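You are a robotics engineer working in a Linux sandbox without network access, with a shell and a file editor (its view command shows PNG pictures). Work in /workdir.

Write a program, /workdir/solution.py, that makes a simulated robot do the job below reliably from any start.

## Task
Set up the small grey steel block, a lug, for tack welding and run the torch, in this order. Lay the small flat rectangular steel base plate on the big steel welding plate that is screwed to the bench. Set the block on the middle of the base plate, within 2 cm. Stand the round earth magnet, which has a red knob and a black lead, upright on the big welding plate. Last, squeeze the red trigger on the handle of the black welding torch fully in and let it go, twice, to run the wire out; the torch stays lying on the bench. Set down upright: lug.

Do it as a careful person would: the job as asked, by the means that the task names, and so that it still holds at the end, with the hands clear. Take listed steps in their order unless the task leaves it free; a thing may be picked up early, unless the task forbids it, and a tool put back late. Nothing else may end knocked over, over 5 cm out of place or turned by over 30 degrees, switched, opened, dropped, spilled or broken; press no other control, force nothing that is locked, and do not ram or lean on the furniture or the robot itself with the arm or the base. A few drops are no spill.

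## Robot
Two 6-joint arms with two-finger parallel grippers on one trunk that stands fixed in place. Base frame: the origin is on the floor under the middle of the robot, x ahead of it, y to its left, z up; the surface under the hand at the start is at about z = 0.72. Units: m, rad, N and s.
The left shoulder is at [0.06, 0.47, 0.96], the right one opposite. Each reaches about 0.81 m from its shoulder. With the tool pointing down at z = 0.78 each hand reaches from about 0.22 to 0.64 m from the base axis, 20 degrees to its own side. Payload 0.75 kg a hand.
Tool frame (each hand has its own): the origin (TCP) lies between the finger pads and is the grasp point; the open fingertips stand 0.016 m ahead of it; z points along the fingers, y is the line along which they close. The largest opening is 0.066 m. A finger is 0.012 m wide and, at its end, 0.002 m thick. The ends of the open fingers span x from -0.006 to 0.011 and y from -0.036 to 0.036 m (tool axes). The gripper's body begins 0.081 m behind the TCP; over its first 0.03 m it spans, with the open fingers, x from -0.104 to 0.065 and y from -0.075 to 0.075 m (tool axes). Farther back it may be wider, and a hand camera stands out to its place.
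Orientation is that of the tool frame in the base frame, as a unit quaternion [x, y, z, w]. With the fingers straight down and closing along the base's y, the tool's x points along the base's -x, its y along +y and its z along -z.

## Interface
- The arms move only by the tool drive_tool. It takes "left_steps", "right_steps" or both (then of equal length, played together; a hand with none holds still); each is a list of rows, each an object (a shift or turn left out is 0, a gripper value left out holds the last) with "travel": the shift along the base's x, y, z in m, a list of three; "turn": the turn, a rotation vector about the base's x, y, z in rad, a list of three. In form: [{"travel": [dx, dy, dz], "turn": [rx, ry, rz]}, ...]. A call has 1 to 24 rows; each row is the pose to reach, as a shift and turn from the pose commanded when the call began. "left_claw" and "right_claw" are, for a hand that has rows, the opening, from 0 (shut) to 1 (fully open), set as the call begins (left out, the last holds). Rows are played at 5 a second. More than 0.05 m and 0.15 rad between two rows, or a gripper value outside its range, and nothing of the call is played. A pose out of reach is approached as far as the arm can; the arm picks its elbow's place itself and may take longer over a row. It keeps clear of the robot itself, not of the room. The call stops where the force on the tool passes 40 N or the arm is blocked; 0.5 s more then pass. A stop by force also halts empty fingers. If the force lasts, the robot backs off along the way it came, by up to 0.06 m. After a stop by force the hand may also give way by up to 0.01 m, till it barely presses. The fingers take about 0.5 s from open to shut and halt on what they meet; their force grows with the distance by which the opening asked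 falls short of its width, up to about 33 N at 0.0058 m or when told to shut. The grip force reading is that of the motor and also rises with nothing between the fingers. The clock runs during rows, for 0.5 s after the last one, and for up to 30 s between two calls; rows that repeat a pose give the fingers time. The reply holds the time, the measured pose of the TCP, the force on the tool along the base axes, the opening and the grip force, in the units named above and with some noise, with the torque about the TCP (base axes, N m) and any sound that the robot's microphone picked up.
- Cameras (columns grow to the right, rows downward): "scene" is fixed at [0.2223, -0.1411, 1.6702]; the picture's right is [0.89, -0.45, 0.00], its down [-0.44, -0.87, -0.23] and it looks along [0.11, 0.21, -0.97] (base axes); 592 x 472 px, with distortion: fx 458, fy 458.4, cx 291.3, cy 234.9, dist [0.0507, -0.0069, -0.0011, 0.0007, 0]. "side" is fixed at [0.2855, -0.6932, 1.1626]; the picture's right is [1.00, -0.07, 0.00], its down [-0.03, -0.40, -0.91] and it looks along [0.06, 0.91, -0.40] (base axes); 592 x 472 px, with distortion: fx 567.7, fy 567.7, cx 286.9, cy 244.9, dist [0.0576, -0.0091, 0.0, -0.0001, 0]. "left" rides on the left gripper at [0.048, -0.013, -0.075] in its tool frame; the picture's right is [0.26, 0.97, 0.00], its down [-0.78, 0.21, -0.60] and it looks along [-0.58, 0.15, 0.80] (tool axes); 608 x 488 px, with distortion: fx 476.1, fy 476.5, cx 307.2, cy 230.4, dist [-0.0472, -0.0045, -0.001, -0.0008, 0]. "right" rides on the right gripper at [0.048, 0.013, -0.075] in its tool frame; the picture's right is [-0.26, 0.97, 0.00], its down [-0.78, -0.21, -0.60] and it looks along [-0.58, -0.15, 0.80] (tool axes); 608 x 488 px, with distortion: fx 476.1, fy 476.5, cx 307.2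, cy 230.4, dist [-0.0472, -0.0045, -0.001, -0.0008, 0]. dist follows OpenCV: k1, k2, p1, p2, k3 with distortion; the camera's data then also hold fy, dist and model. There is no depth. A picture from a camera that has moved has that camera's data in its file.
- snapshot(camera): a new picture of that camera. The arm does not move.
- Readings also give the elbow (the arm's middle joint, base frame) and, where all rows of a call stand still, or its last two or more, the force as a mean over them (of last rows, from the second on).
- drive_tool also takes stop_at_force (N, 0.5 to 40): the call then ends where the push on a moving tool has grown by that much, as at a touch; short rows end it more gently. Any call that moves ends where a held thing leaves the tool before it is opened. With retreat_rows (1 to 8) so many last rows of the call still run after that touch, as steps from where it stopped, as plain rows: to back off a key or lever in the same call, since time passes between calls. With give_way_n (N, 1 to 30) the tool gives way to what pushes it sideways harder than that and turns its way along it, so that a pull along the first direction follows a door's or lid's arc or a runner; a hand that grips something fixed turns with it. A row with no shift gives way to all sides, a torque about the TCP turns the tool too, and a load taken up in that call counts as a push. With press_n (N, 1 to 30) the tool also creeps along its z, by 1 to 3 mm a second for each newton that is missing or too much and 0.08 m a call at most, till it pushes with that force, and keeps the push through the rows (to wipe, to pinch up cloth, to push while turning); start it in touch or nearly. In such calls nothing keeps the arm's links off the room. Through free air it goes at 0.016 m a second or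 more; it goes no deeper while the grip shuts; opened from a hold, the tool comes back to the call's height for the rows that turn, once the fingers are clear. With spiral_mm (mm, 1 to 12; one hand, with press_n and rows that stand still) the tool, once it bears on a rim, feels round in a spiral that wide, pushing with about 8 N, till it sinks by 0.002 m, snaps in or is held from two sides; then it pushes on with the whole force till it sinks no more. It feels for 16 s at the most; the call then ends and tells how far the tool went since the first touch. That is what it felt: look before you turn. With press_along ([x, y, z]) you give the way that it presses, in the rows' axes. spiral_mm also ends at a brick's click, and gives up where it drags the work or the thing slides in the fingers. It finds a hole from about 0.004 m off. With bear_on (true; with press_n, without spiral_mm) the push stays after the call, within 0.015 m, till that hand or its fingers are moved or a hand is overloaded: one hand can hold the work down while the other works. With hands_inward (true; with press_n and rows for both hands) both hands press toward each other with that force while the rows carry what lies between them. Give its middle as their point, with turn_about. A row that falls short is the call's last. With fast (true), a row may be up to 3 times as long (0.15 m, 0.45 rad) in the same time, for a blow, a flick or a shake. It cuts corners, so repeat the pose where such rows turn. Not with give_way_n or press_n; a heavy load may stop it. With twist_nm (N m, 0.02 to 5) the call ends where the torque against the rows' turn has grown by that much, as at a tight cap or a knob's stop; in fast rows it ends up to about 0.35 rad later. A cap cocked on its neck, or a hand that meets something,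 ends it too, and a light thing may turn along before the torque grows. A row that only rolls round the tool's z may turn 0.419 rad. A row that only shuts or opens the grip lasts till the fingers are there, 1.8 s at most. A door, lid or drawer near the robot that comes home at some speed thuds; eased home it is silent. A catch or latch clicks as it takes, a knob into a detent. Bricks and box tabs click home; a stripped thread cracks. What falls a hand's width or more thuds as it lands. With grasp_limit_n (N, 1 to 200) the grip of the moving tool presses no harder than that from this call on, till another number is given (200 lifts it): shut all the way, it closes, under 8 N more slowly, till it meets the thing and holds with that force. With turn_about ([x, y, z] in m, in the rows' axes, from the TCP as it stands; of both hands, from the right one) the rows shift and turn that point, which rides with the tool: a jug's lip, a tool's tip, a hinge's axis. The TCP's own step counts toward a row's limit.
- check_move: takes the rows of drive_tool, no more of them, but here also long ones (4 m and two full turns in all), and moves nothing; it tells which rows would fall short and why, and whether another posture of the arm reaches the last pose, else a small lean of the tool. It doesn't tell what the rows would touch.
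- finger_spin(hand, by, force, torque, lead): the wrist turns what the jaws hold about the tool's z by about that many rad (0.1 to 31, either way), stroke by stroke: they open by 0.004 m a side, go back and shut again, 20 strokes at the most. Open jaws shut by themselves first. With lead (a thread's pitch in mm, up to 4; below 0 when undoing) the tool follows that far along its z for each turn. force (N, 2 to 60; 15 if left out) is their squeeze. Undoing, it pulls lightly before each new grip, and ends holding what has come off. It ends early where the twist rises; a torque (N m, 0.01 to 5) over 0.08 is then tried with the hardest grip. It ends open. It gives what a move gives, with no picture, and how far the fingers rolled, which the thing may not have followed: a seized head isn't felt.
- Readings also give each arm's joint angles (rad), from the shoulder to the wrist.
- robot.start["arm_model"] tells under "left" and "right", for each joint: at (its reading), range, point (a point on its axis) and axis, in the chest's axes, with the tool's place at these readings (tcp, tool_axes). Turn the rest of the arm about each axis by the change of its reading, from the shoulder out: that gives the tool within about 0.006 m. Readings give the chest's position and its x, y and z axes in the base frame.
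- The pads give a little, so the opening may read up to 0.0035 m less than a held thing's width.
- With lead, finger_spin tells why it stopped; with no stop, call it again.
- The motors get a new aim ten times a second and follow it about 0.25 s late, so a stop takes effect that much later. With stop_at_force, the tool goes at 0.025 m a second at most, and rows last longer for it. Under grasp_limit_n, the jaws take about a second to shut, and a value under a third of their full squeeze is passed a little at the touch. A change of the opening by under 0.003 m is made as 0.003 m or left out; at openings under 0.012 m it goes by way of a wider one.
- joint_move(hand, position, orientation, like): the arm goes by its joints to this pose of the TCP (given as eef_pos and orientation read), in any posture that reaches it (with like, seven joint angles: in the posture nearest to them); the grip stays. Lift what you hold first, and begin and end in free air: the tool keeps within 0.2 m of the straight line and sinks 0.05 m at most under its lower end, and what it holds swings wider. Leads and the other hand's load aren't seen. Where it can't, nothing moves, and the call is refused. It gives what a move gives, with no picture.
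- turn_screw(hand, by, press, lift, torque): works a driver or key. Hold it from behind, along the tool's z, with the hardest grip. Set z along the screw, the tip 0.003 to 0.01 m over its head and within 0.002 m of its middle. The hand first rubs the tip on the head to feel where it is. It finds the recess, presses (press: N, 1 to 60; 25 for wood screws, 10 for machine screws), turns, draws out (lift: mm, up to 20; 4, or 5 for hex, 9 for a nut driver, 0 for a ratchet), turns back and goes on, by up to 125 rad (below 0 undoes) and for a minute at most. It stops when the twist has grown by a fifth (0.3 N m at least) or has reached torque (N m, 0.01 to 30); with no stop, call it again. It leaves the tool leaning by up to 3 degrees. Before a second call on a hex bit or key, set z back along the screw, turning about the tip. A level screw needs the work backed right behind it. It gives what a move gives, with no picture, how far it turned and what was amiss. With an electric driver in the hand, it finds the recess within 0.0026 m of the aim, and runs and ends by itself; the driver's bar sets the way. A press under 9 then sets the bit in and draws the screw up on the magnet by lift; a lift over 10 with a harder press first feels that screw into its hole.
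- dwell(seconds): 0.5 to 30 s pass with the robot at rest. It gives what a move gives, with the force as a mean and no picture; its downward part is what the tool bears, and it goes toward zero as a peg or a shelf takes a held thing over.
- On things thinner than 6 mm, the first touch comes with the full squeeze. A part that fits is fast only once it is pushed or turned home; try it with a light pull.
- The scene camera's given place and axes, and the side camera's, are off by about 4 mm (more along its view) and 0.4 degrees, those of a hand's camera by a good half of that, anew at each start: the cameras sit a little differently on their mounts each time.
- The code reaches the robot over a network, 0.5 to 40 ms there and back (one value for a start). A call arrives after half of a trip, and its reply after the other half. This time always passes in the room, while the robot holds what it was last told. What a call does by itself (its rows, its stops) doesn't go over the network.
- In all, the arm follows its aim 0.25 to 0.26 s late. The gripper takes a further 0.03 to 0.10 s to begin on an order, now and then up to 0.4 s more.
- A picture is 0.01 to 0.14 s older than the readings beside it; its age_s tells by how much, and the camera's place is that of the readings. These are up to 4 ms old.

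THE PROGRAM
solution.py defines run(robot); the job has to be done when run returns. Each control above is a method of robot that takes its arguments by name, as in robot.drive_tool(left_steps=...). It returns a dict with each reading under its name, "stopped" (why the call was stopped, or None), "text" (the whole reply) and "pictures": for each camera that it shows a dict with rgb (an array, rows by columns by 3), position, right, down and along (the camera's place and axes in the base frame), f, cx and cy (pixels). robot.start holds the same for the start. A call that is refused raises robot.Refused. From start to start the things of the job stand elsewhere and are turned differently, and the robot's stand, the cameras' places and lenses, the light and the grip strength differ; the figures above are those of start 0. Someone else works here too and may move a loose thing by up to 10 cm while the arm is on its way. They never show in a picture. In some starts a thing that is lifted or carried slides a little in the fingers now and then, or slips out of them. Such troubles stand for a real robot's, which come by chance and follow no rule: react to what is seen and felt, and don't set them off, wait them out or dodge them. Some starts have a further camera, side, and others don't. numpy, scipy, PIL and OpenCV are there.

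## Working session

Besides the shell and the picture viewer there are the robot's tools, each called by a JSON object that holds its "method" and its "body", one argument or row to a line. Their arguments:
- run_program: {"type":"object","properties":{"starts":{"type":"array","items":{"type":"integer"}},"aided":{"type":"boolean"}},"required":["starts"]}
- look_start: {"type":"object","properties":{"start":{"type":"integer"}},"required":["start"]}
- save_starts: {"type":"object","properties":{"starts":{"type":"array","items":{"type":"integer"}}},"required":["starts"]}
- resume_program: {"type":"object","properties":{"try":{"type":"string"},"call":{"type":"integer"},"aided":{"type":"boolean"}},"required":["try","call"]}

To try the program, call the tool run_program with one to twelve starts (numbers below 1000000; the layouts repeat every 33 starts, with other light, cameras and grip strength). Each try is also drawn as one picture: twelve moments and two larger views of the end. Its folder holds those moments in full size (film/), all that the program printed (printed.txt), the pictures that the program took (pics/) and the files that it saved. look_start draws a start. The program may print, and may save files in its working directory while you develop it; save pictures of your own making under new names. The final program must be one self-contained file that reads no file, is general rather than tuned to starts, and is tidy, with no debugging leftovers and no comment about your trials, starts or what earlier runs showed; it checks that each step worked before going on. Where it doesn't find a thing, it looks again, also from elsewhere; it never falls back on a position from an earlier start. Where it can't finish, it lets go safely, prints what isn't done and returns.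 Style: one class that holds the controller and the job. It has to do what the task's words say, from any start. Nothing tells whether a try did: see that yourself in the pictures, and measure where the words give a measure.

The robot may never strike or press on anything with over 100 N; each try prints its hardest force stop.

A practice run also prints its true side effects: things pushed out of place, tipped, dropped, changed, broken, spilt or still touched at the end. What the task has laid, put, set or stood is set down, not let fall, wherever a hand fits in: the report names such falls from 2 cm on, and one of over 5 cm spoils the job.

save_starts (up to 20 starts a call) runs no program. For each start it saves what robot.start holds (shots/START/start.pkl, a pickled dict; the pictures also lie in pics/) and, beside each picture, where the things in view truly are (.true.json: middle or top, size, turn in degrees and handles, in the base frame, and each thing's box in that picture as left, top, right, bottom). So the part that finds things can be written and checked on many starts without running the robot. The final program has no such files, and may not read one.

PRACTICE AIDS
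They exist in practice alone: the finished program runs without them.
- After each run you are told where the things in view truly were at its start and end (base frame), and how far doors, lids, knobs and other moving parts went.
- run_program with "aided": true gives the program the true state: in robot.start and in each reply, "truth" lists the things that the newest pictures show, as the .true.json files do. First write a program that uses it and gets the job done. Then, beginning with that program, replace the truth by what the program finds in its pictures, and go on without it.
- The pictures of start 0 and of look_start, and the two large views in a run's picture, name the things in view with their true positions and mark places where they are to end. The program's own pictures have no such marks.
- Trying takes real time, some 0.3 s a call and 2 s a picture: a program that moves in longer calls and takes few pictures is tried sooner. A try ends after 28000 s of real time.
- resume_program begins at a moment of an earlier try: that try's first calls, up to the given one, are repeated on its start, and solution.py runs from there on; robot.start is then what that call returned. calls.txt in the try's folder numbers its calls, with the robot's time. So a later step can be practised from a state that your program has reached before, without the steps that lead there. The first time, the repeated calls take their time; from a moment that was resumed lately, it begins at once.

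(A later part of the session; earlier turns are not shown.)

View /workdir/view/a.png

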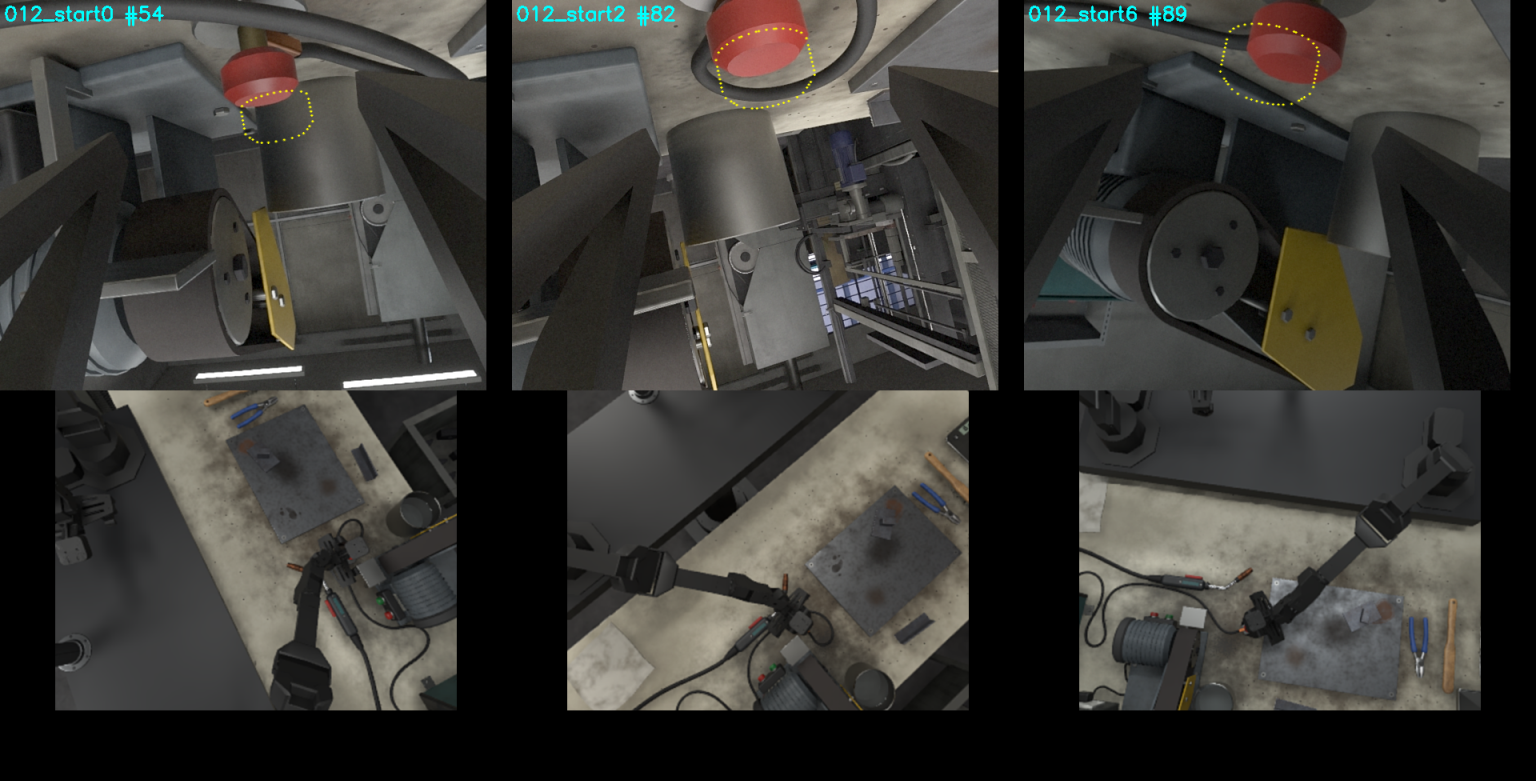

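```bash
cd /workdir/dev; wc -l p1.py p1b.py p2.py p3.py dbg0.py; cat p2.py
```

```text
  336 p1.py
   78 p1b.py
  274 p2.py
  548 p3.py
   75 dbg0.py
 1311 total


# ---------------------------------------------------------------- arms and planning

HANDS = ("left", "right")
SHOULDER = {"left": np.array([0.06, 0.47, 0.96]), "right": np.array([0.06, -0.47, 0.96])}
UPPER_ARM, FOREARM, WRIST = 0.3059, 0.300, 0.1997
JOINT_LOW = np.array([-2.6, -2.8, 0.65, -2.6, 0.25, -2.95])
JOINT_HIGH = np.array([2.6, -0.21, 2.75, 2.6, 2.1, 2.95])
LIFT, ELBOW = 1, 2   # the joints that raise the upper arm and bend the elbow
STRETCHED = 1.15     # an elbow that is bent less than this
PARKED = {"left": np.array([0.0, 0.21, 0.97, -1.8, 0.0]),
          "right": np.array([0.0, -0.21, 0.97, 1.8, 0.0])}

# Boxes to keep clear of, as x, y and z ranges: the robot's platform in the base frame; the
# grinder, its rest, post and buttons, the pot, the welder and the hand tools from the middle
# of the welding plate (x to the right along it, y away from the robot); the torch in its frame.
PLATFORM = ((-0.3, 0.18), (-0.6, 0.6), (0.78, 0.84))
FIXTURES = (((0.365, 0.62), (0.035, 0.35), (0, 0.19)),
            ((0.363, 0.43), (-0.02, 0.035), (0.105, 0.115)),
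            ((0.425, 0.438), (0.008, 0.025), (0, 0.11)),
            ((0.46, 0.545), (0.0, 0.045), (0, 0.065)),
            ((0.25, 0.36), (0.17, 0.28), (0, 0.105)),
            ((0.73, 1.1), (-0.04, 0.4), (0, 0.28)),
            ((-0.36, -0.22), (-0.16, 0.11), (0, 0.04)),
            ((0.0, 0.16), (0.18, 0.26), (0, 0.04)))
TORCH = (((-0.04, 0.12), (-0.021, 0.021), (0, 0.03)),
         ((-0.11, -0.04), (-0.005, 0.015), (0, 0.022)),
         ((-0.19, -0.11), (-0.075, 0.015), (0, 0.022)))

YAWS = np.radians(np.arange(0, 360, 10))
LEANS = np.radians(np.arange(-30, 51, 10))
STAGES = corners(np.arange(0.28, 0.62, 0.03), np.arange(-0.2, 0.25, 0.03), (BENCH_Z,))
LOOKOUTS = corners((0.28, 0.5), np.linspace(-0.4, 0.4, 5), (BENCH_Z,))


def tool_axes(poses):
    return about(2, poses[..., 3]) @ about(1, np.pi - poses[..., 4])


def joint_angles(hand, place, axes):
    """Waist, shoulder, elbow, forearm roll, wrist pitch and wrist roll for these tool poses."""
    reach = place - WRIST * axes[..., 2] - SHOULDER[hand]
    span = np.linalg.norm(reach, axis=-1)
    waist, rise = np.arctan2(reach[..., 1], reach[..., 0]), np.arcsin(reach[..., 2] / span)
    upper, fore = (np.arccos(np.clip((a * a + span ** 2 - b * b) / (2 * a * span), -1, 1))
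                   for a, b in ((UPPER_ARM, FOREARM), (FOREARM, UPPER_ARM)))
    w = about(1, rise - fore) @ about(2, -waist) @ axes @ about(1, -np.pi / 2)
    return np.stack([waist, -rise - upper, upper + fore, np.arctan2(w[..., 1, 0], -w[..., 2, 0]),
                     np.arccos(np.clip(w[..., 0, 0], -1, 1)),
                     np.arctan2(w[..., 0, 1], w[..., 0, 2])], -1)


def tool_pose(hand, q):
    """The tool's place and axes at these joint angles."""
    upper = about(2, q[..., 0]) @ about(1, q[..., 1])
    fore = upper @ about(1, q[..., 2])
    axes = (fore @ about(0, q[..., 3]) @ about(1, q[..., 4]) @ about(0, q[..., 5])
            @ about(1, np.pi / 2))
    return (SHOULDER[hand] + UPPER_ARM * upper[..., 0] + FOREARM * fore[..., 0]
            + WRIST * axes[..., 2]), axes


def step_between(hand, start, end):
    """The tool's shift and turn from one set of joint angles to another."""
    (origin, place), (before, after) = tool_pose(hand, np.array([start, end]))
    return place - origin, Rotation.from_matrix(after @ before.T).as_rotvec()


def pose_of(place, axes):
    yaw = np.arctan2(-axes[0, 1], axes[1, 1])
    return np.r_[place, yaw, np.arctan2(axes[:2, 2] @ [np.cos(yaw), np.sin(yaw)], -axes[2, 2])]


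def backed(pose, distance, aside=0.0):
    """The pose drawn back along the fingers, and shifted toward the camera's side."""
    moved = np.array(pose, float)
    moved[..., :3] += tool_axes(moved) @ np.array([aside, 0, -distance])
    return moved


def raised(pose, height):
    return pose + np.array([0, 0, height, 0, 0])


def path_through(hand, stops, stride):
    """Poses a stride apart from stop to stop, ending gently.

    The wrist swings round the shoulder, so the arm is nowhere more stretched than at a stop.
    """
    stops = np.array(stops, float)
    offset = backed(stops, WRIST)[:, :2] - SHOULDER[hand][:2]
    bearing = np.arctan2(offset[:, 1], offset[:, 0])
    polar = np.c_[np.hypot(*offset.T), bearing, stops[:, 2], wrap(stops[:, 3] - bearing), stops[:, 4]]
    rows = []
    for a, b in zip(polar, polar[1:]):
        d = b - a
        shift = np.linalg.norm([d[0], d[1] * max(a[0], b[0]), d[2]])
        turn = np.hypot(d[1] + d[3], d[4])
        count = int(np.ceil(max(shift / stride, turn / 0.12, 1e-6)))
        rows += [a + d * (k + 1) / count for k in range(count)]
    rows.insert(-1, b - 0.3 * d / count)
    radius, bearing, z, yaw, lean = np.array(rows).T
    path = np.c_[radius * np.cos(bearing), radius * np.sin(bearing), z, yaw + bearing, lean]
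    path[:, :2] += SHOULDER[hand][:2] + WRIST * tool_axes(path)[:, :2, 2]
    return path


def in_turns(start, end):
    """Steps between two sets of joint angles, each with the joint that is to rest, if any.

    In a stretched arm the friction of shoulder and elbow together reads as a force that would
    stop it. So they move in turns, with the shoulder always on the raised side of the way.
    """
    if min(start[ELBOW], end[ELBOW]) > STRETCHED:
        return [(end, None)]
    way = np.linspace(start, end, 2 + int(abs(end - start)[ELBOW] / 0.05))
    rising, steps = end[LIFT] < start[LIFT], []
    for a, b in zip(way, way[1:]):
        middle = np.array(a if rising else b)
        middle[LIFT] = min(a[LIFT], b[LIFT])
        steps += zip((middle, b), (ELBOW, LIFT) if rising else (LIFT, ELBOW))
    return steps


def gripper_balls(hand):
    """Balls (x, y, z, radius) in the tool frame that cover the gripper; the fingers come first."""
    fingers = [(0.003, side * y, z, r) for side in (-1, 1) for y, z, r in
               ((0.034, 0.011, 0.005), (0.038, -0.005, 0.01), (0.042, -0.025, 0.016),
                (0.049, -0.055, 0.025))]
    rail = [(0, y, -0.088, 0.022) for y in (-0.058, -0.02, 0.02, 0.058)]
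    camera = (0.052, -0.013 if hand == "left" else 0.013, -0.082, 0.02)
    body = [(-0.095, 0, -0.112, 0.03), (-0.055, 0, -0.115, 0.032)]
    return np.array(fingers + rail + [camera] + body + [(0, 0, z, 0.04) for z in (-0.13, -0.2)])


def extent(thing):
    """The thing as an obstacle: its frame and its box."""
    length, width, height = thing.size
    return thing, ((-length / 2, length / 2), (-width / 2, width / 2), (0, height))


def higher_than(level, obstacles):
    return [(frame, box) for frame, box in obstacles if frame.foot[2] + box[2][1] > level + 0.003]


def distance_to(obstacles, points):
    """How far each point is from the nearest obstacle."""
    nearest = np.ones(np.shape(points)[:-1])
    for frame, box in obstacles:
        low, high = np.array(box).T
        local = to_local(frame, points)
        nearest = np.minimum(nearest, np.linalg.norm(local - np.clip(local, low, high), axis=-1))
    return nearest


def awkwardness(hand, poses, obstacles, load=np.zeros((0, 4))):
    """The cost of each pose: it grows near a joint's limit or an obstacle, and is infinite there."""
    axes = tool_axes(poses)
    q = joint_angles(hand, poses[..., :3], axes)
    margin = np.minimum(q - JOINT_LOW, JOINT_HIGH - q)
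    cost = np.where(margin.min(-1) > 0, (np.clip(1 - margin / 0.4, 0, 1) ** 2).sum(-1), np.inf)
    cost += 8 * np.maximum(STRETCHED + 0.1 - q[..., ELBOW], 0) ** 2
    possible = np.isfinite(cost)
    balls = np.vstack([gripper_balls(hand), load])
    centres = poses[possible][:, None, :3] + balls[:, :3] @ axes[possible].swapaxes(1, 2)
    gaps = distance_to(obstacles, centres) - balls[:, 3]
    over_bench = (centres[..., 2] - balls[:, 3] - BENCH_Z)[:, 8:len(balls) - len(load)]
    gap = np.minimum(gaps.min(1), over_bench.min(1))
    cost[possible] += np.where(gap > 0.004, 3 * np.clip(1 - gap / 0.025, 0, 1) ** 2, np.inf)
    return cost


def grip_of(size):
    """How a thing is held: how far ahead of the TCP and how high on it, the turns of the hand
    against its length that fit with their costs, and the cost of leaning."""
    turns = np.full(len(YAWS), np.inf)
    if size == MAGNET:
        return 0.006, 0.036, np.zeros(len(YAWS)), 1.0
    turns[::18] = 0
    if size == BASE_PLATE:
        return 0.014, 0.002, turns, 8.0
    if size == TORCH_HANDLE:
        return 0.012, 0.015, turns, 3.0
    if size == LUG_FALLEN[0]:
        return 0.012, 0.011, np.roll(turns, 9), 0.5
    if size == LUG_FALLEN[1]:
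        return 0.012, 0.022, turns, 0.5
    turns[9::18] = 0.5
    return 0.007, 0.021, turns, 2.0


def grasp_pose(size, foot, yaw, lean):
    """The hand's pose on a thing that stands at foot; the last three may be arrays."""
    depth, height = grip_of(size)[:2]
    angles = np.stack(np.broadcast_arrays(foot[..., 0], yaw, lean)[1:], -1)
    axes = about(2, angles[..., 0]) @ about(1, np.pi - angles[..., 1])
    lift = height + (0.005 * np.abs(np.sin(angles[..., 1:])) if size == BASE_PLATE else 0)
    return np.concatenate([foot + lift * UP - axes @ np.array([0.004, 0, depth]), angles], -1)


def grasp_costs(hand, size, feet, yaws, room):
    """The cost of holding a thing at each foot, by yaw and lean of the hand.

    `room` holds the obstacles, and the poses at which something has gone wrong before.
    """
    feet = np.reshape(feet, (-1, 1, 1, 3))
    obstacles = higher_than(feet[..., 2].max(), room.obstacles)
    poses = grasp_pose(size, feet, yaws[:, None], LEANS)
    cost = awkwardness(hand, poses, obstacles) + grip_of(size)[3] * LEANS ** 2
    possible = np.isfinite(cost)
    cost[possible] += 0.3 * awkwardness(hand, backed(poses[possible], 0.05), obstacles)
    for failed_hand, failed in room.failures:
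        apart = wrap(poses - failed) / [0.018, 0.018, 0.018, 0.6, 0.4]
        cost += 1.5 * (failed_hand == hand) * np.exp(-(apart ** 2).sum(-1))
    return cost


def place_costs(hand, size, feet, room, erect):
    """The cost of setting a thing down at each foot, by yaw and by the lean at which it was taken.

    A fallen lug is stood up by taking it at the least lean and setting it down at the greatest.
    """
    cost = grasp_costs(hand, LUG if erect else size, feet, YAWS, room)
    return np.where(LEANS == LEANS[0], cost[..., -1:], np.inf) if erect else cost


def best_transfer(thing, feet, prices, room, erect=False):
    """The easiest way to take a thing and set it down at one of these feet.

    `prices` is the cost of the thing ending at each foot with each of YAWS.
    """
    turn_costs = grip_of(thing.size)[2]
    best = SimpleNamespace(cost=np.inf)
    for hand in HANDS:
        picks = grasp_costs(hand, thing.size, thing.foot, thing.yaw + YAWS, room)[0]
        picks = picks + turn_costs[:, None]
        places = place_costs(hand, thing.size, feet, room, erect)
        for turn, lean in np.argwhere(np.isfinite(picks)):
            swing = np.abs(wrap(YAWS - thing.yaw - YAWS[turn]))
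            total = picks[turn, lean] + places[..., lean] + np.roll(prices, turn, 1) + 0.2 * swing
            spot, yaw = np.unravel_index(total.argmin(), total.shape)
            if total[spot, yaw] < best.cost:
                goal = thing_at(feet[spot], feet[spot][2], YAWS[yaw] - YAWS[turn],
                                LUG if erect else thing.size)
                best = SimpleNamespace(cost=total[spot, yaw], hand=hand, goal=goal, turn=YAWS[turn],
                                       lean=LEANS[lean], last_lean=LEANS[-1 if erect else lean])
    return best


def onward_costs(size, stages, feet, prices, room, erect):
    """What it costs to bring a thing on to one of these feet from each stage and each of YAWS."""
    turn_costs = grip_of(size)[2]
    onward = np.full((len(stages), len(YAWS)), np.inf)
    for hand in HANDS:
        places = place_costs(hand, size, feet, room, erect) + prices.min(1)[:, None, None]
        whole = (grasp_costs(hand, size, stages, YAWS, room) + places.min((0, 1))).min(-1)
        for turn in np.flatnonzero(np.isfinite(turn_costs)):
            onward = np.minimum(onward, np.roll(whole, -turn, 1) + turn_costs[turn])
    return onward


def best_route(hand, start, goal, obstacles, load=np.zeros((0, 4))):
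    """The stops from start to goal: up, across and down, as low as the obstacles let it be."""
    least = 0.03 if len(load) else 0.0
    routes = []
    for up, down in itertools.product((0, 0.015, 0.035, 0.06, 0.1, 0.16), repeat=2):
        stops = [start, raised(start, least + up), raised(goal, least + down), goal]
        path = path_through(hand, stops, 0.015)
        away = np.minimum(*(np.linalg.norm(path[:, :2] - end[:2], axis=1) for end in (start, goal)))
        cost = np.minimum(np.where(away > 0.002, awkwardness(hand, path, obstacles, load),
                                   awkwardness(hand, path, obstacles)), 30)
        routes.append((np.sort(cost)[-5:].mean() + 8 * (up + down), stops))
    return min(routes, key=lambda route: route[0])[1][1:]
```

```bash
cd /workdir/dev; cat p3.py
```

```text
# ---------------------------------------------------------------- the job

FRICTION = np.array([0.002, 0.016, 0.0065, 0.001, 0.002, 0.002])   # lag of each joint, rad
GRIP_WIDTHS = {BASE_PLATE: (0.0555, 0.0615), MAGNET: (0.027, 0.034)}
NAMES = {TORCH_HANDLE: "torch", MAGNET: "earth magnet", BASE_PLATE: "base plate", LUG: "lug"}
STEPS = {BASE_PLATE: "laying the base plate on the welding plate",
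         LUG: "setting the lug on the middle of the base plate",
         MAGNET: "standing the earth magnet on the welding plate",
         TORCH_HANDLE: "squeezing the torch's trigger twice"}
ROUNDS = 20   # of looking and acting, before the job is given up


class Setback(Exception):
    """A move or a grasp went wrong; the job lets go, looks again and tries anew."""


class Job:
    """Drives the arms, watches the bench and works through the steps."""

    def __init__(self, robot):
        self.robot, self.reading = robot, robot.start
        self.arms = {}
        for hand in HANDS:
            place, axes = self.read_pose(hand)
            view = make_view(robot.start["pictures"][hand])
            mount = (axes.T @ (view.pos - place), axes.T @ view.rot)
            self.arms[hand] = SimpleNamespace(
                joints=joint_angles(hand, place, axes), side=np.zeros(6), friction=FRICTION,
                tilt=np.eye(3), rise=0.0, given_mount=mount, mount=mount, mount_share=0.6,
                parked=False, at_work=False, taken_at=None)
        self.plate = None
        self.things = {}
        self.done = set()
        self.lug_taken = False
        self.squeezes = 0
        self.attempt = None   # the hand at work and the pose that it is making for
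        self.failures = []    # the attempts that ended in a setback

    # ---- moving

    def read_pose(self, hand):
        return (np.array(self.reading[f"{hand}_eef_pos"]),
                Rotation.from_quat(self.reading[f"{hand}_orientation"]).as_matrix())

    def true_pose(self, hand):
        """The reading, less the errors of height and tilt that the hand's camera has shown."""
        place, axes = self.read_pose(hand)
        return place + self.arms[hand].rise * UP, self.arms[hand].tilt @ axes

    def pose(self, hand):
        return pose_of(*self.true_pose(hand))

    def aim(self, hand):
        """The pose that the hand strives for: its own in free air, a deeper one in touch."""
        arm = self.arms[hand]
        place, axes = tool_pose(hand, arm.joints)
        return pose_of(place + arm.rise * UP, arm.tilt @ axes)

    def width(self, hand):
        return self.reading[f"{hand}_width"]

    def play(self, hand, rows, **options):
        """One call of drive_tool; the last row is repeated so that the arm comes to rest."""
        steps = [{"travel": list(map(float, travel)), "turn": list(map(float, turn))}
                 for travel, turn in rows + rows[-1:]]
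        try:
            self.reading = self.robot.drive_tool(**{f"{hand}_steps": steps}, **options)
            trouble = self.reading["stopped"]
        except self.robot.Refused as refusal:
            trouble = f"was refused a move: {refusal}"
        if trouble:
            self.arms[hand].joints = joint_angles(hand, *self.read_pose(hand))
            self.arms[hand].side = np.zeros(6)
            self.arms[hand].at_work = True
            raise Setback(f"the {hand} hand {trouble}")

    def drive(self, hand, stops, touching=False, stride=0.03):
        """Go through these stops, leading each joint by its friction.

        In free air the next move starts from the reading, so that errors do not add up;
        in touch it starts from the aim, so that the push stays.
        """
        arm = self.arms[hand]
        arm.parked = False
        path = path_through(hand, [self.aim(hand), *stops], stride)
        first, first_side = arm.joints, arm.side
        orders = [first + first_side * arm.friction]
        for target in joint_angles(hand, path[:, :3] - arm.rise * UP, arm.tilt.T @ tool_axes(path)):
            for q, resting in in_turns(arm.joints, target):
                bend = abs(q - arm.joints)[ELBOW] / (0.03 * max(q[ELBOW], 0.6) ** 2)
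                arm.joints, arm.side = q, np.clip(arm.side + (q - arm.joints) / 0.002, -1, 1)
                if resting:
                    arm.side[resting] = 0
                order = q + arm.side * arm.friction
                travel, turn = np.linalg.norm(step_between(hand, orders[-1], order), axis=1)
                count = 1 + int(max(travel / 0.045, turn / 0.14, bend))
                orders += list(np.linspace(orders[-1], order, count + 1)[1:]) + [order] * bool(resting)
        for begin in range(0, len(orders) - 1, 23):
            self.play(hand, [step_between(hand, orders[begin], order)
                             for order in orders[begin + 1:begin + 24]])
        if not touching:
            arm.joints = joint_angles(hand, *self.read_pose(hand))
            if arm.taken_at is None and np.abs(q - first).max() < 0.2:
                lag = 0.15 * (q - arm.joints) * (arm.side - first_side)
                arm.friction = np.clip(arm.friction + lag, 0.4 * FRICTION, 1.6 * FRICTION)

    def move(self, hand, goal, within=np.inf, stride=0.02):
        """Go straight to a pose in free air, and correct until it is met within a distance."""
        places = []
        for _ in range(3):
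            self.drive(hand, [goal], stride=stride)
            places.append(self.pose(hand)[:3])
            miss = np.linalg.norm(places[-1] - goal[:3])
            if miss < within:
                return
        if miss > max(0.006, np.linalg.norm(places[-1] - places[0])):
            raise Setback(f"something is in the way of the {hand} hand")

    def travel(self, hand, goal):
        """Take the empty hand to a pose, over whatever is in the way; the other one is parked."""
        for other in HANDS:
            if other != hand:
                self.park(other)
        self.drive(hand, best_route(hand, self.aim(hand), goal, self.obstacles()))

    def park(self, hand):
        """Fold an arm over the platform, where it hides nothing of the bench."""
        arm = self.arms[hand]
        if not arm.parked:
            arm.tilt, arm.rise = np.eye(3), 0.0
            self.drive(hand, best_route(hand, self.aim(hand), PARKED[hand], self.obstacles()))
            arm.parked = True

    def set_fingers(self, hand, opening):
        """Open (1) or shut (0) the fingers, and give them time; returns their width."""
        self.play(hand, [(np.zeros(3), np.zeros(3))] * 3, **{f"{hand}_claw": opening})
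        return self.width(hand)

    def touch_down(self, hand, goal):
        """Lower the hand to a pose, and on until something bears it or a magnet snaps on."""
        try:
            self.drive(hand, [raised(goal, 0.004)], touching=True, stride=0.008)
            for _ in range(14):
                before = self.pose(hand)[2]
                self.drive(hand, [raised(self.aim(hand), -0.005)], touching=True)
                if before - self.pose(hand)[2] < 0.002 and before - self.aim(hand)[2] > 0.005:
                    return
        except Setback:
            if self.pose(hand)[2] < goal[2] + 0.01:
                return
            raise
        raise Setback("nothing was there to bear the hand")

    def let_go(self, hand):
        """Ease off the push, open the fingers and draw them back."""
        arm = self.arms[hand]
        if arm.taken_at is not None:
            self.drive(hand, [raised(self.aim(hand), 0.002)], touching=True)
        arm.taken_at = None
        self.set_fingers(hand, 1.0)
        self.move(hand, backed(self.pose(hand), 0.06), stride=0.015)
        arm.at_work = False

    def withdraw(self):
        """Put back whatever a hand still holds, take the hands off the work and park them."""
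        for hand, arm in self.arms.items():
            if arm.taken_at is not None and self.width(hand) > 0.01:
                back, arm.taken_at = arm.taken_at, self.pose(hand)
                self.move(hand, raised(self.pose(hand), 0.025), 0.008, stride=0.01)
                self.move(hand, raised(back, 0.035))
                self.touch_down(hand, back)
            if arm.at_work:
                self.let_go(hand)
        for hand in HANDS:
            self.park(hand)

    def obstacles(self, without=None):
        boxes = [(thing_at((0, 0), 0, 0, None), PLATFORM)]
        if self.plate is not None:
            boxes += [(self.plate, box) for box in FIXTURES]
        for kind, thing in self.things.items():
            if kind != without:
                boxes += [(thing, box) for box in TORCH] if kind == TORCH_HANDLE else [extent(thing)]
        return boxes

    def room(self, kind):
        """What a grasp of this thing has to keep clear of; the welding plate's rim counts mildly."""
        rim = thing_at(self.plate.foot, BENCH_Z - 0.006, self.plate.yaw, WELDING_PLATE)
        return SimpleNamespace(obstacles=self.obstacles(kind) + [extent(rim)], failures=self.failures)

    # ---- looking

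    def look(self, camera):
        """A new view; a hand's camera is placed by where it sees its own fingertips."""
        view = make_view(self.robot.snapshot(camera=camera)["pictures"][camera])
        if camera not in HANDS:
            return view
        arm, shut = self.arms[camera], (OPENING - self.width(camera)) / 2
        if shut < 0.0005:
            view.pos, view.rot = arm.given_mount
            fingers = [("dark", FINGER_OUTLINE * [1, side, 1]) for side in (-1, 1)]
            change, share = fit_camera(view, fingers, view.pos, np.repeat([0.003, 0.004], 3),
                                       (32, 16, 8, 4, 2.5), closed=False)
            if share > arm.mount_share:
                fitted = moved_view(view, view.pos, change)
                arm.mount, arm.mount_share = (fitted.pos, fitted.rot), share
        view.pos, view.rot = arm.mount
        for side in (-1, 1):
            hide(view, (np.vstack([FINGER_OUTLINE, FINGER_ROOT]) - [0, shut, 0]) * [1, side, 1], 5)
        place, axes = self.true_pose(camera)
        view.pos, view.rot = place + axes @ view.pos, axes @ view.rot
        return view

    def sight(self, hand, thing, radius):
        """Find a thing again with the hand's camera, and learn how far off the hand's reading is.

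        Returns the thing in that hand's own reckoning, or None.
        """
        arm = self.arms[hand]
        seen = closer_look(self.look(hand), thing, self.true_pose(hand)[0], radius)
        if seen is None:
            return None
        thing, turn, rise = seen
        arm.tilt, arm.rise = turn @ arm.tilt, arm.rise + rise
        return thing

    def expect(self, hand, thing, radius):
        """The same, for a thing that has to be there, and as it was."""
        seen = self.sight(hand, thing, radius)
        if seen is None or seen.size != thing.size or abs(wrap(seen.yaw - thing.yaw)) > 0.5:
            raise Setback("the hand does not see the thing as it was")
        return seen

    def visits(self, spot, distance, count):
        """Hold a hand's camera over a spot, each time from another side; yields that hand."""
        poses = np.stack(np.broadcast_arrays(*spot, YAWS[:, None], LEANS), -1)
        poses = backed(poses, distance, 0.4 * distance)
        costs = np.array([awkwardness(hand, poses, self.obstacles()) + 3 * (LEANS + 0.2) ** 2
                          + np.abs(joint_angles(hand, poses[..., :3], tool_axes(poses))
                                   - arm.joints).sum(-1) / 20 for hand, arm in self.arms.items()])
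        for _ in range(count if np.isfinite(costs.min()) else 0):
            hand, yaw, lean = np.unravel_index(costs.argmin(), costs.shape)
            costs += 2 * np.maximum(np.cos(YAWS - YAWS[yaw]), 0)[:, None]
            self.travel(HANDS[hand], poses[yaw, lean])
            yield HANDS[hand]

    def inspect(self, thing):
        """A thing as a hand sees it from close by, or None if it is not there."""
        for hand in self.visits(thing.foot, 0.12, 2):
            seen = self.sight(hand, thing, 0.055)
            if seen is not None:
                return seen
        return None

    def lug_on(self, base):
        """The lug as it stands on the base plate, or None if it is not there."""
        for hand in self.visits(base.foot, 0.11, 3):
            seen = self.sight(hand, base, 0.04)
            lug = seen and self.sight(hand, thing_at(seen.foot, PLATE_Z + BASE_PLATE[2], 0, LUG), 0.05)
            if lug is not None:
                lug.foot += base.foot - seen.foot
                return lug
        return None

    def identify(self, kind, view, spot):
        """The likeliest place of a thing in the scene's view, or in a hand's view of a spot."""
        known = self.obstacles()
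        if kind in (BASE_PLATE, LUG):
            for frame, box in known:
                hide(view, to_base(frame, corners(*box)), 2)
        centre, radius = ((0.42, 0), 0.55) if spot is None else (spot, 0.25)
        levels = (BENCH_Z,) if kind == LUG and spot is None else (BENCH_Z, PLATE_Z)
        sizes = (LUG, *LUG_FALLEN) if kind == LUG and self.failures else (kind,)
        doubted = [pose[:2] for _, pose in self.failures if spot is None]
        found = []
        for size, level in itertools.product(sizes, levels):
            for score, thing in find_things(view, size, level, centre, radius):
                over_plate = distance_to([extent(self.plate)], thing.foot) < 1e-6
                if (over_plate == on_steel(thing) and thing.foot[0] > PLATFORM[0][1]
                        and distance_to(known, thing.foot + 0.02 * UP) > 0.005):
                    doubts = sum(np.linalg.norm(xy - thing.foot[:2]) < 0.02 for xy in doubted)
                    found.append((score - 0.1 * (size != kind) - 0.05 * doubts, thing))
        return likeliest(found, 0.58 if kind == BASE_PLATE else 0.5)

    def locate(self, kind, view, spot):
        """Note a thing if this view shows it.

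        A hand checks what was seen from afar, a lug that may have toppled, and whether the
        lug stands on the base plate, where the scene camera cannot make it out.
        """
        thing = self.identify(kind, view, spot)
        if thing and (spot is not None or kind == LUG and self.failures):
            thing = self.inspect(thing)
        if thing is None:
            return
        self.things[kind] = thing
        if kind == BASE_PLATE and on_steel(thing) and self.lug_taken:
            lug = self.lug_on(thing)
            if lug is not None:
                self.things[LUG] = lug

    def overviews(self, before):
        """Views with the spots that they look at: the scene's, then the hands' of bench and plate.

        The spots come in the order of their distance from where the missing things last were.
        """
        yield self.look("scene"), None
        if self.plate is None and "side" in self.robot.start["pictures"]:
            yield self.look("side"), None
        lost = [thing.foot for kind, thing in before.items() if kind not in self.things]
        lost = lost or [np.array([0.35, 0, BENCH_Z])]
        for spot in sorted(LOOKOUTS, key=lambda spot: np.linalg.norm(lost - spot, axis=1).min()):
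            for hand in self.visits(spot, 0.28, 1):
                yield self.look(hand), spot

    def survey(self):
        """Find all things anew; what the scene camera does not show, the hands look for."""
        before, self.things = self.things, {}
        for view, spot in self.overviews(before):
            hide(view, corners(*PLATFORM), 2)
            self.plate = self.plate or find_welding_plate(view)
            for kind in NAMES:
                if self.plate is not None and kind not in self.things:
                    self.locate(kind, view, spot)
            if len(self.things) == len(NAMES):
                return
        missing = [name for kind, name in NAMES.items() if kind not in self.things]
        raise Setback(f"not found: {', '.join(missing)}")

    # ---- handling

    def approach(self, hand, thing, turn, lean, shift=np.zeros(3)):
        """Bring the open fingers just over a thing, by sight; returns the pose on it."""
        def grasp():
            return grasp_pose(thing.size, to_base(thing, shift), thing.yaw + turn, lean)

        self.attempt = hand, grasp()
        self.travel(hand, backed(grasp(), 0.085, 0.025))
        thing = self.expect(hand, thing, 0.045)
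        clear = {BASE_PLATE: 0.016, MAGNET: 0.035}.get(thing.size, 0.03)
        self.arms[hand].at_work = True
        self.move(hand, backed(grasp(), clear + 0.012))
        for _ in range(4):
            thing = self.expect(hand, thing, 0.0)
            self.move(hand, backed(grasp(), clear), 0.003, stride=0.008)
            miss = (self.pose(hand) - grasp())[:3] @ tool_axes(grasp())
            if abs(miss[1]) < (0.0008 if thing.size == BASE_PLATE else 0.002):
                break
        return grasp()

    def pick(self, hand, thing, turn, lean):
        """Take hold of a thing, and check the grip by its width."""
        grasp = self.approach(hand, thing, turn, lean)
        if thing.size == BASE_PLATE:
            self.drive(hand, [raised(grasp, -0.003)], touching=True, stride=0.006)
        else:
            self.move(hand, grasp, 0.003, stride=0.008)
        across = thing.size[1] if abs(np.cos(turn)) > 0.7 else thing.size[0]
        least, most = GRIP_WIDTHS.get(thing.size, (across - 0.0045, across + 0.002))
        if not least < self.set_fingers(hand, 0.0) < most:
            raise Setback(f"the fingers shut to {self.width(hand)} m")
        self.arms[hand].taken_at = self.pose(hand)

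    def take_bearings(self, hand, place):
        """Look at the base plate from over the pose in which the lug is to be set on it.

        Returns that pose in the hand's own reckoning, with the hand's tilt and rise there.
        """
        arm, base = self.arms[hand], self.things[BASE_PLATE]
        self.attempt = hand, place
        for lean in (min(place[4], 0.2), place[4]):
            pose = backed(np.r_[place[:4], lean], 0.1, 0.04)
            if np.isfinite(awkwardness(hand, pose[None], self.obstacles())[0]):
                break
        self.travel(hand, pose)
        seen = self.expect(hand, base, 0.04)
        return place + np.r_[seen.foot - base.foot, 0, 0], arm.tilt, arm.rise

    def transfer(self, kind, plan):
        """Take a thing, carry it low and set it down as planned."""
        thing, goal, hand, arm = self.things[kind], plan.goal, plan.hand, self.arms[plan.hand]
        start = grasp_pose(thing.size, thing.foot, thing.yaw + plan.turn, plan.lean)
        end = place = grasp_pose(goal.size, goal.foot, goal.yaw + plan.turn, plan.last_lean)
        underside = to_base(thing, top_face(thing.size) * [1, 1, 0])
        load = np.c_[(underside - start[:3]) @ tool_axes(start), np.zeros(4)]
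        obstacles = higher_than(max(thing.foot[2], goal.foot[2]), self.obstacles(kind))
        up, across, _ = best_route(hand, start, end, obstacles, load)
        bearings = self.take_bearings(hand, end) if kind == LUG and on_steel(goal) else None

        self.pick(hand, thing, plan.turn, plan.lean)
        self.lug_taken |= kind == LUG
        held, self.attempt = self.width(hand), None
        self.move(hand, raised(self.pose(hand), up[2] - start[2]), 0.008, stride=0.01)
        self.attempt = hand, end
        if bearings:
            place, arm.tilt, arm.rise = bearings
        if self.width(hand) > held - 0.005:
            self.drive(hand, [raised(place, across[2] - end[2])], stride=0.02)
            self.move(hand, raised(place, 0.022), 0.005)
        if self.width(hand) < held - 0.005:
            raise Setback(f"the {NAMES[kind]} has slipped from the fingers")
        self.touch_down(hand, place)
        self.things[kind] = goal
        self.let_go(hand)

    def slide_magnet(self, plan):
        """Slide the magnet along the welding plate, to which it clings too hard to be lifted."""
        thing, hand = self.things[MAGNET], plan.hand
        self.pick(hand, thing, plan.turn, plan.lean)
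        self.arms[hand].taken_at = None
        shift = np.r_[plan.goal.foot - thing.foot, wrap(plan.goal.yaw - thing.yaw), 0]
        self.move(hand, self.pose(hand) + shift, 0.02, stride=0.006)
        self.drive(hand, [self.pose(hand) - 0.02 * shift / np.linalg.norm(shift[:2])], stride=0.006)
        self.let_go(hand)

    def drag(self, stages, onward):
        """Slide the base plate, with the fingertips on its top, to where it can be taken."""
        thing, room = self.things[BASE_PLATE], self.room(BASE_PLATE)
        distance = np.linalg.norm(stages - thing.foot, axis=1)
        turn = round(thing.yaw / YAWS[1]) % len(YAWS)
        shift = stages[(np.minimum(onward[:, turn], 20) + 30 * distance).argmin()] - thing.foot
        ends = thing.foot + BASE_PLATE[2] * UP + [0 * shift, shift]
        costs = np.array([grasp_costs(hand, BASE_PLATE, ends, YAWS, room).sum(0) for hand in HANDS])
        if np.isinf(costs.min()):
            raise Setback("no hand can get at the base plate")
        hand, yaw, lean = np.unravel_index(costs.argmin(), costs.shape)
        hand, yaw, lean = HANDS[hand], YAWS[yaw], LEANS[lean]
        press = grasp_pose(BASE_PLATE, ends[0], yaw, lean)
        self.attempt = hand, press
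        self.travel(hand, backed(press, 0.075, 0.02))
        thing = self.expect(hand, thing, 0.04)
        press = grasp_pose(BASE_PLATE, thing.foot + BASE_PLATE[2] * UP, yaw, lean)
        self.arms[hand].at_work = True
        self.move(hand, backed(press, 0.025))
        self.expect(hand, thing, 0.0)
        self.set_fingers(hand, 0.35)
        self.touch_down(hand, press)
        pushed = raised(self.aim(hand), -0.006)
        self.drive(hand, [pushed, pushed + np.r_[shift, 0, 0]], touching=True, stride=0.008)
        self.move(hand, raised(self.pose(hand), 0.03))
        self.let_go(hand)

    # ---- the steps

    def stages(self, kind):
        """The free places on the bench from which a thing may be taken on, and their costs."""
        thing = self.things[kind]
        free = distance_to(self.obstacles(kind) + [extent(self.plate)], STAGES)
        stages = STAGES[free > thing.size[0] / 2 + 0.02]
        lead_in_way = (kind == MAGNET) & (to_local(self.plate, stages)[:, 1] < -0.11)
        return stages, 1.5 + 2 * np.linalg.norm(stages - thing.foot, axis=1) + 3 * lead_in_way

    def goals(self, kind):
        """The feet at which a thing may be set down, and how unwelcome each is."""
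        if self.things[kind].size in LUG_FALLEN:
            return self.stages(kind)
        if kind == LUG:
            return to_base(self.things[BASE_PLATE], [[0, 0, BASE_PLATE[2]]]), np.zeros(1)
        if kind == BASE_PLATE:
            spots = corners(np.linspace(-0.11, 0.04, 6), np.linspace(-0.07, 0.05, 5), (0.012,))
            prices = 4 * np.abs(spots[:, 0] + 0.08) + 3 * spots[:, 1]
        else:
            spots = corners(np.linspace(-0.09, 0.12, 8), np.linspace(-0.1, 0.08, 7), (0.012,))
            prices = 4 * (0.12 - spots[:, 0]) + 3 * (spots[:, 0] < 0.02)
        feet = to_base(self.plate, spots)
        if on_steel(self.things[kind]):
            prices = 20 * np.linalg.norm(feet - self.things[kind].foot, axis=1)
        free = distance_to(self.obstacles(kind), feet) > 0.07
        return feet[free], prices[free]

    def bring(self, kind):
        """Move a thing to its place, or to a stage on the bench from which it can get there."""
        thing, room = self.things[kind], self.room(kind)
        erect = thing.size in LUG_FALLEN
        feet, prices = self.goals(kind)
        prices = np.tile(prices[:, None], len(YAWS))
        plan = best_transfer(thing, feet, prices, room, erect)
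        if kind == MAGNET and on_steel(thing) and np.isfinite(plan.cost):
            self.slide_magnet(plan)
            return
        if plan.cost > 3:
            stages, detour = self.stages(kind)
            onward = onward_costs(thing.size, stages, feet, prices, room, erect) + detour[:, None]
            plan = min(plan, best_transfer(thing, stages, onward, room), key=lambda p: p.cost)
        if np.isfinite(plan.cost):
            self.transfer(kind, plan)
        elif kind == BASE_PLATE:
            self.drag(stages, onward)
        else:
            raise Setback(f"no hand can get at the {NAMES[kind]}")

    def run_wire(self):
        """Squeeze the trigger against the handle until it has been fully in twice."""
        torch, room = self.things[TORCH_HANDLE], self.room(TORCH_HANDLE)
        shifts = corners((0, -0.015, 0.015), (0, -0.007), (0,))
        costs = np.array([grasp_costs(hand, TORCH_HANDLE, to_base(torch, shifts),
                                      torch.yaw + YAWS[::18], room) for hand in HANDS])
        costs += 30 * np.abs(shifts).sum(1)[:, None, None]
        if np.isinf(costs.min()):
            raise Setback("no hand can get at the trigger")
        hand, shift, turn, lean = np.unravel_index(costs.argmin(), costs.shape)
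        hand = HANDS[hand]
        self.move(hand, self.approach(hand, torch, turn * np.pi, LEANS[lean], shifts[shift]),
                  0.002, stride=0.008)
        while self.squeezes < 2:
            width = self.set_fingers(hand, 0.0)
            if "click" not in str(self.reading.get("heard")) and not 0.031 < width < 0.0395:
                raise Setback(f"the trigger did not go in; the fingers shut to {width} m")
            self.squeezes += 1
            self.set_fingers(hand, 1.0)
        self.let_go(hand)

    def is_done(self, kind):
        """Whether this thing's step holds; one that held before is judged less strictly."""
        thing, slack = self.things[kind], 0.007 * (kind in self.done)
        if kind == TORCH_HANDLE:
            return self.squeezes >= 2
        if kind == LUG:
            off_middle = np.linalg.norm((thing.foot - self.things[BASE_PLATE].foot)[:2])
            return thing.size == LUG and on_steel(thing) and off_middle < 0.012 + slack
        return np.all(np.abs(to_local(self.plate, thing.foot)[:2] + 0.01) - slack < [0.15, 0.11])

    def work(self):
        """Look, do the first step that does not hold yet, and so on until all of them hold."""
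        for count in range(ROUNDS + 3):
            try:
                self.withdraw()
                if len(self.done) == len(STEPS) or count >= ROUNDS:
                    break
                self.attempt = None
                self.survey()
                self.done = {kind for kind in STEPS if self.is_done(kind)}
                kind = next((kind for kind in STEPS if kind not in self.done), None)
                if kind == TORCH_HANDLE:
                    self.run_wire()
                elif kind is not None:
                    self.bring(kind)
            except Setback as setback:
                print(f"Setback: {setback}.")
                self.failures.append(self.attempt or (None, np.zeros(5)))
        left = [step for kind, step in STEPS.items() if kind not in self.done]
        print(f"Not done: {'; '.join(left)}." if left else "The job is done.")


def run(robot):
    Job(robot).work()
```

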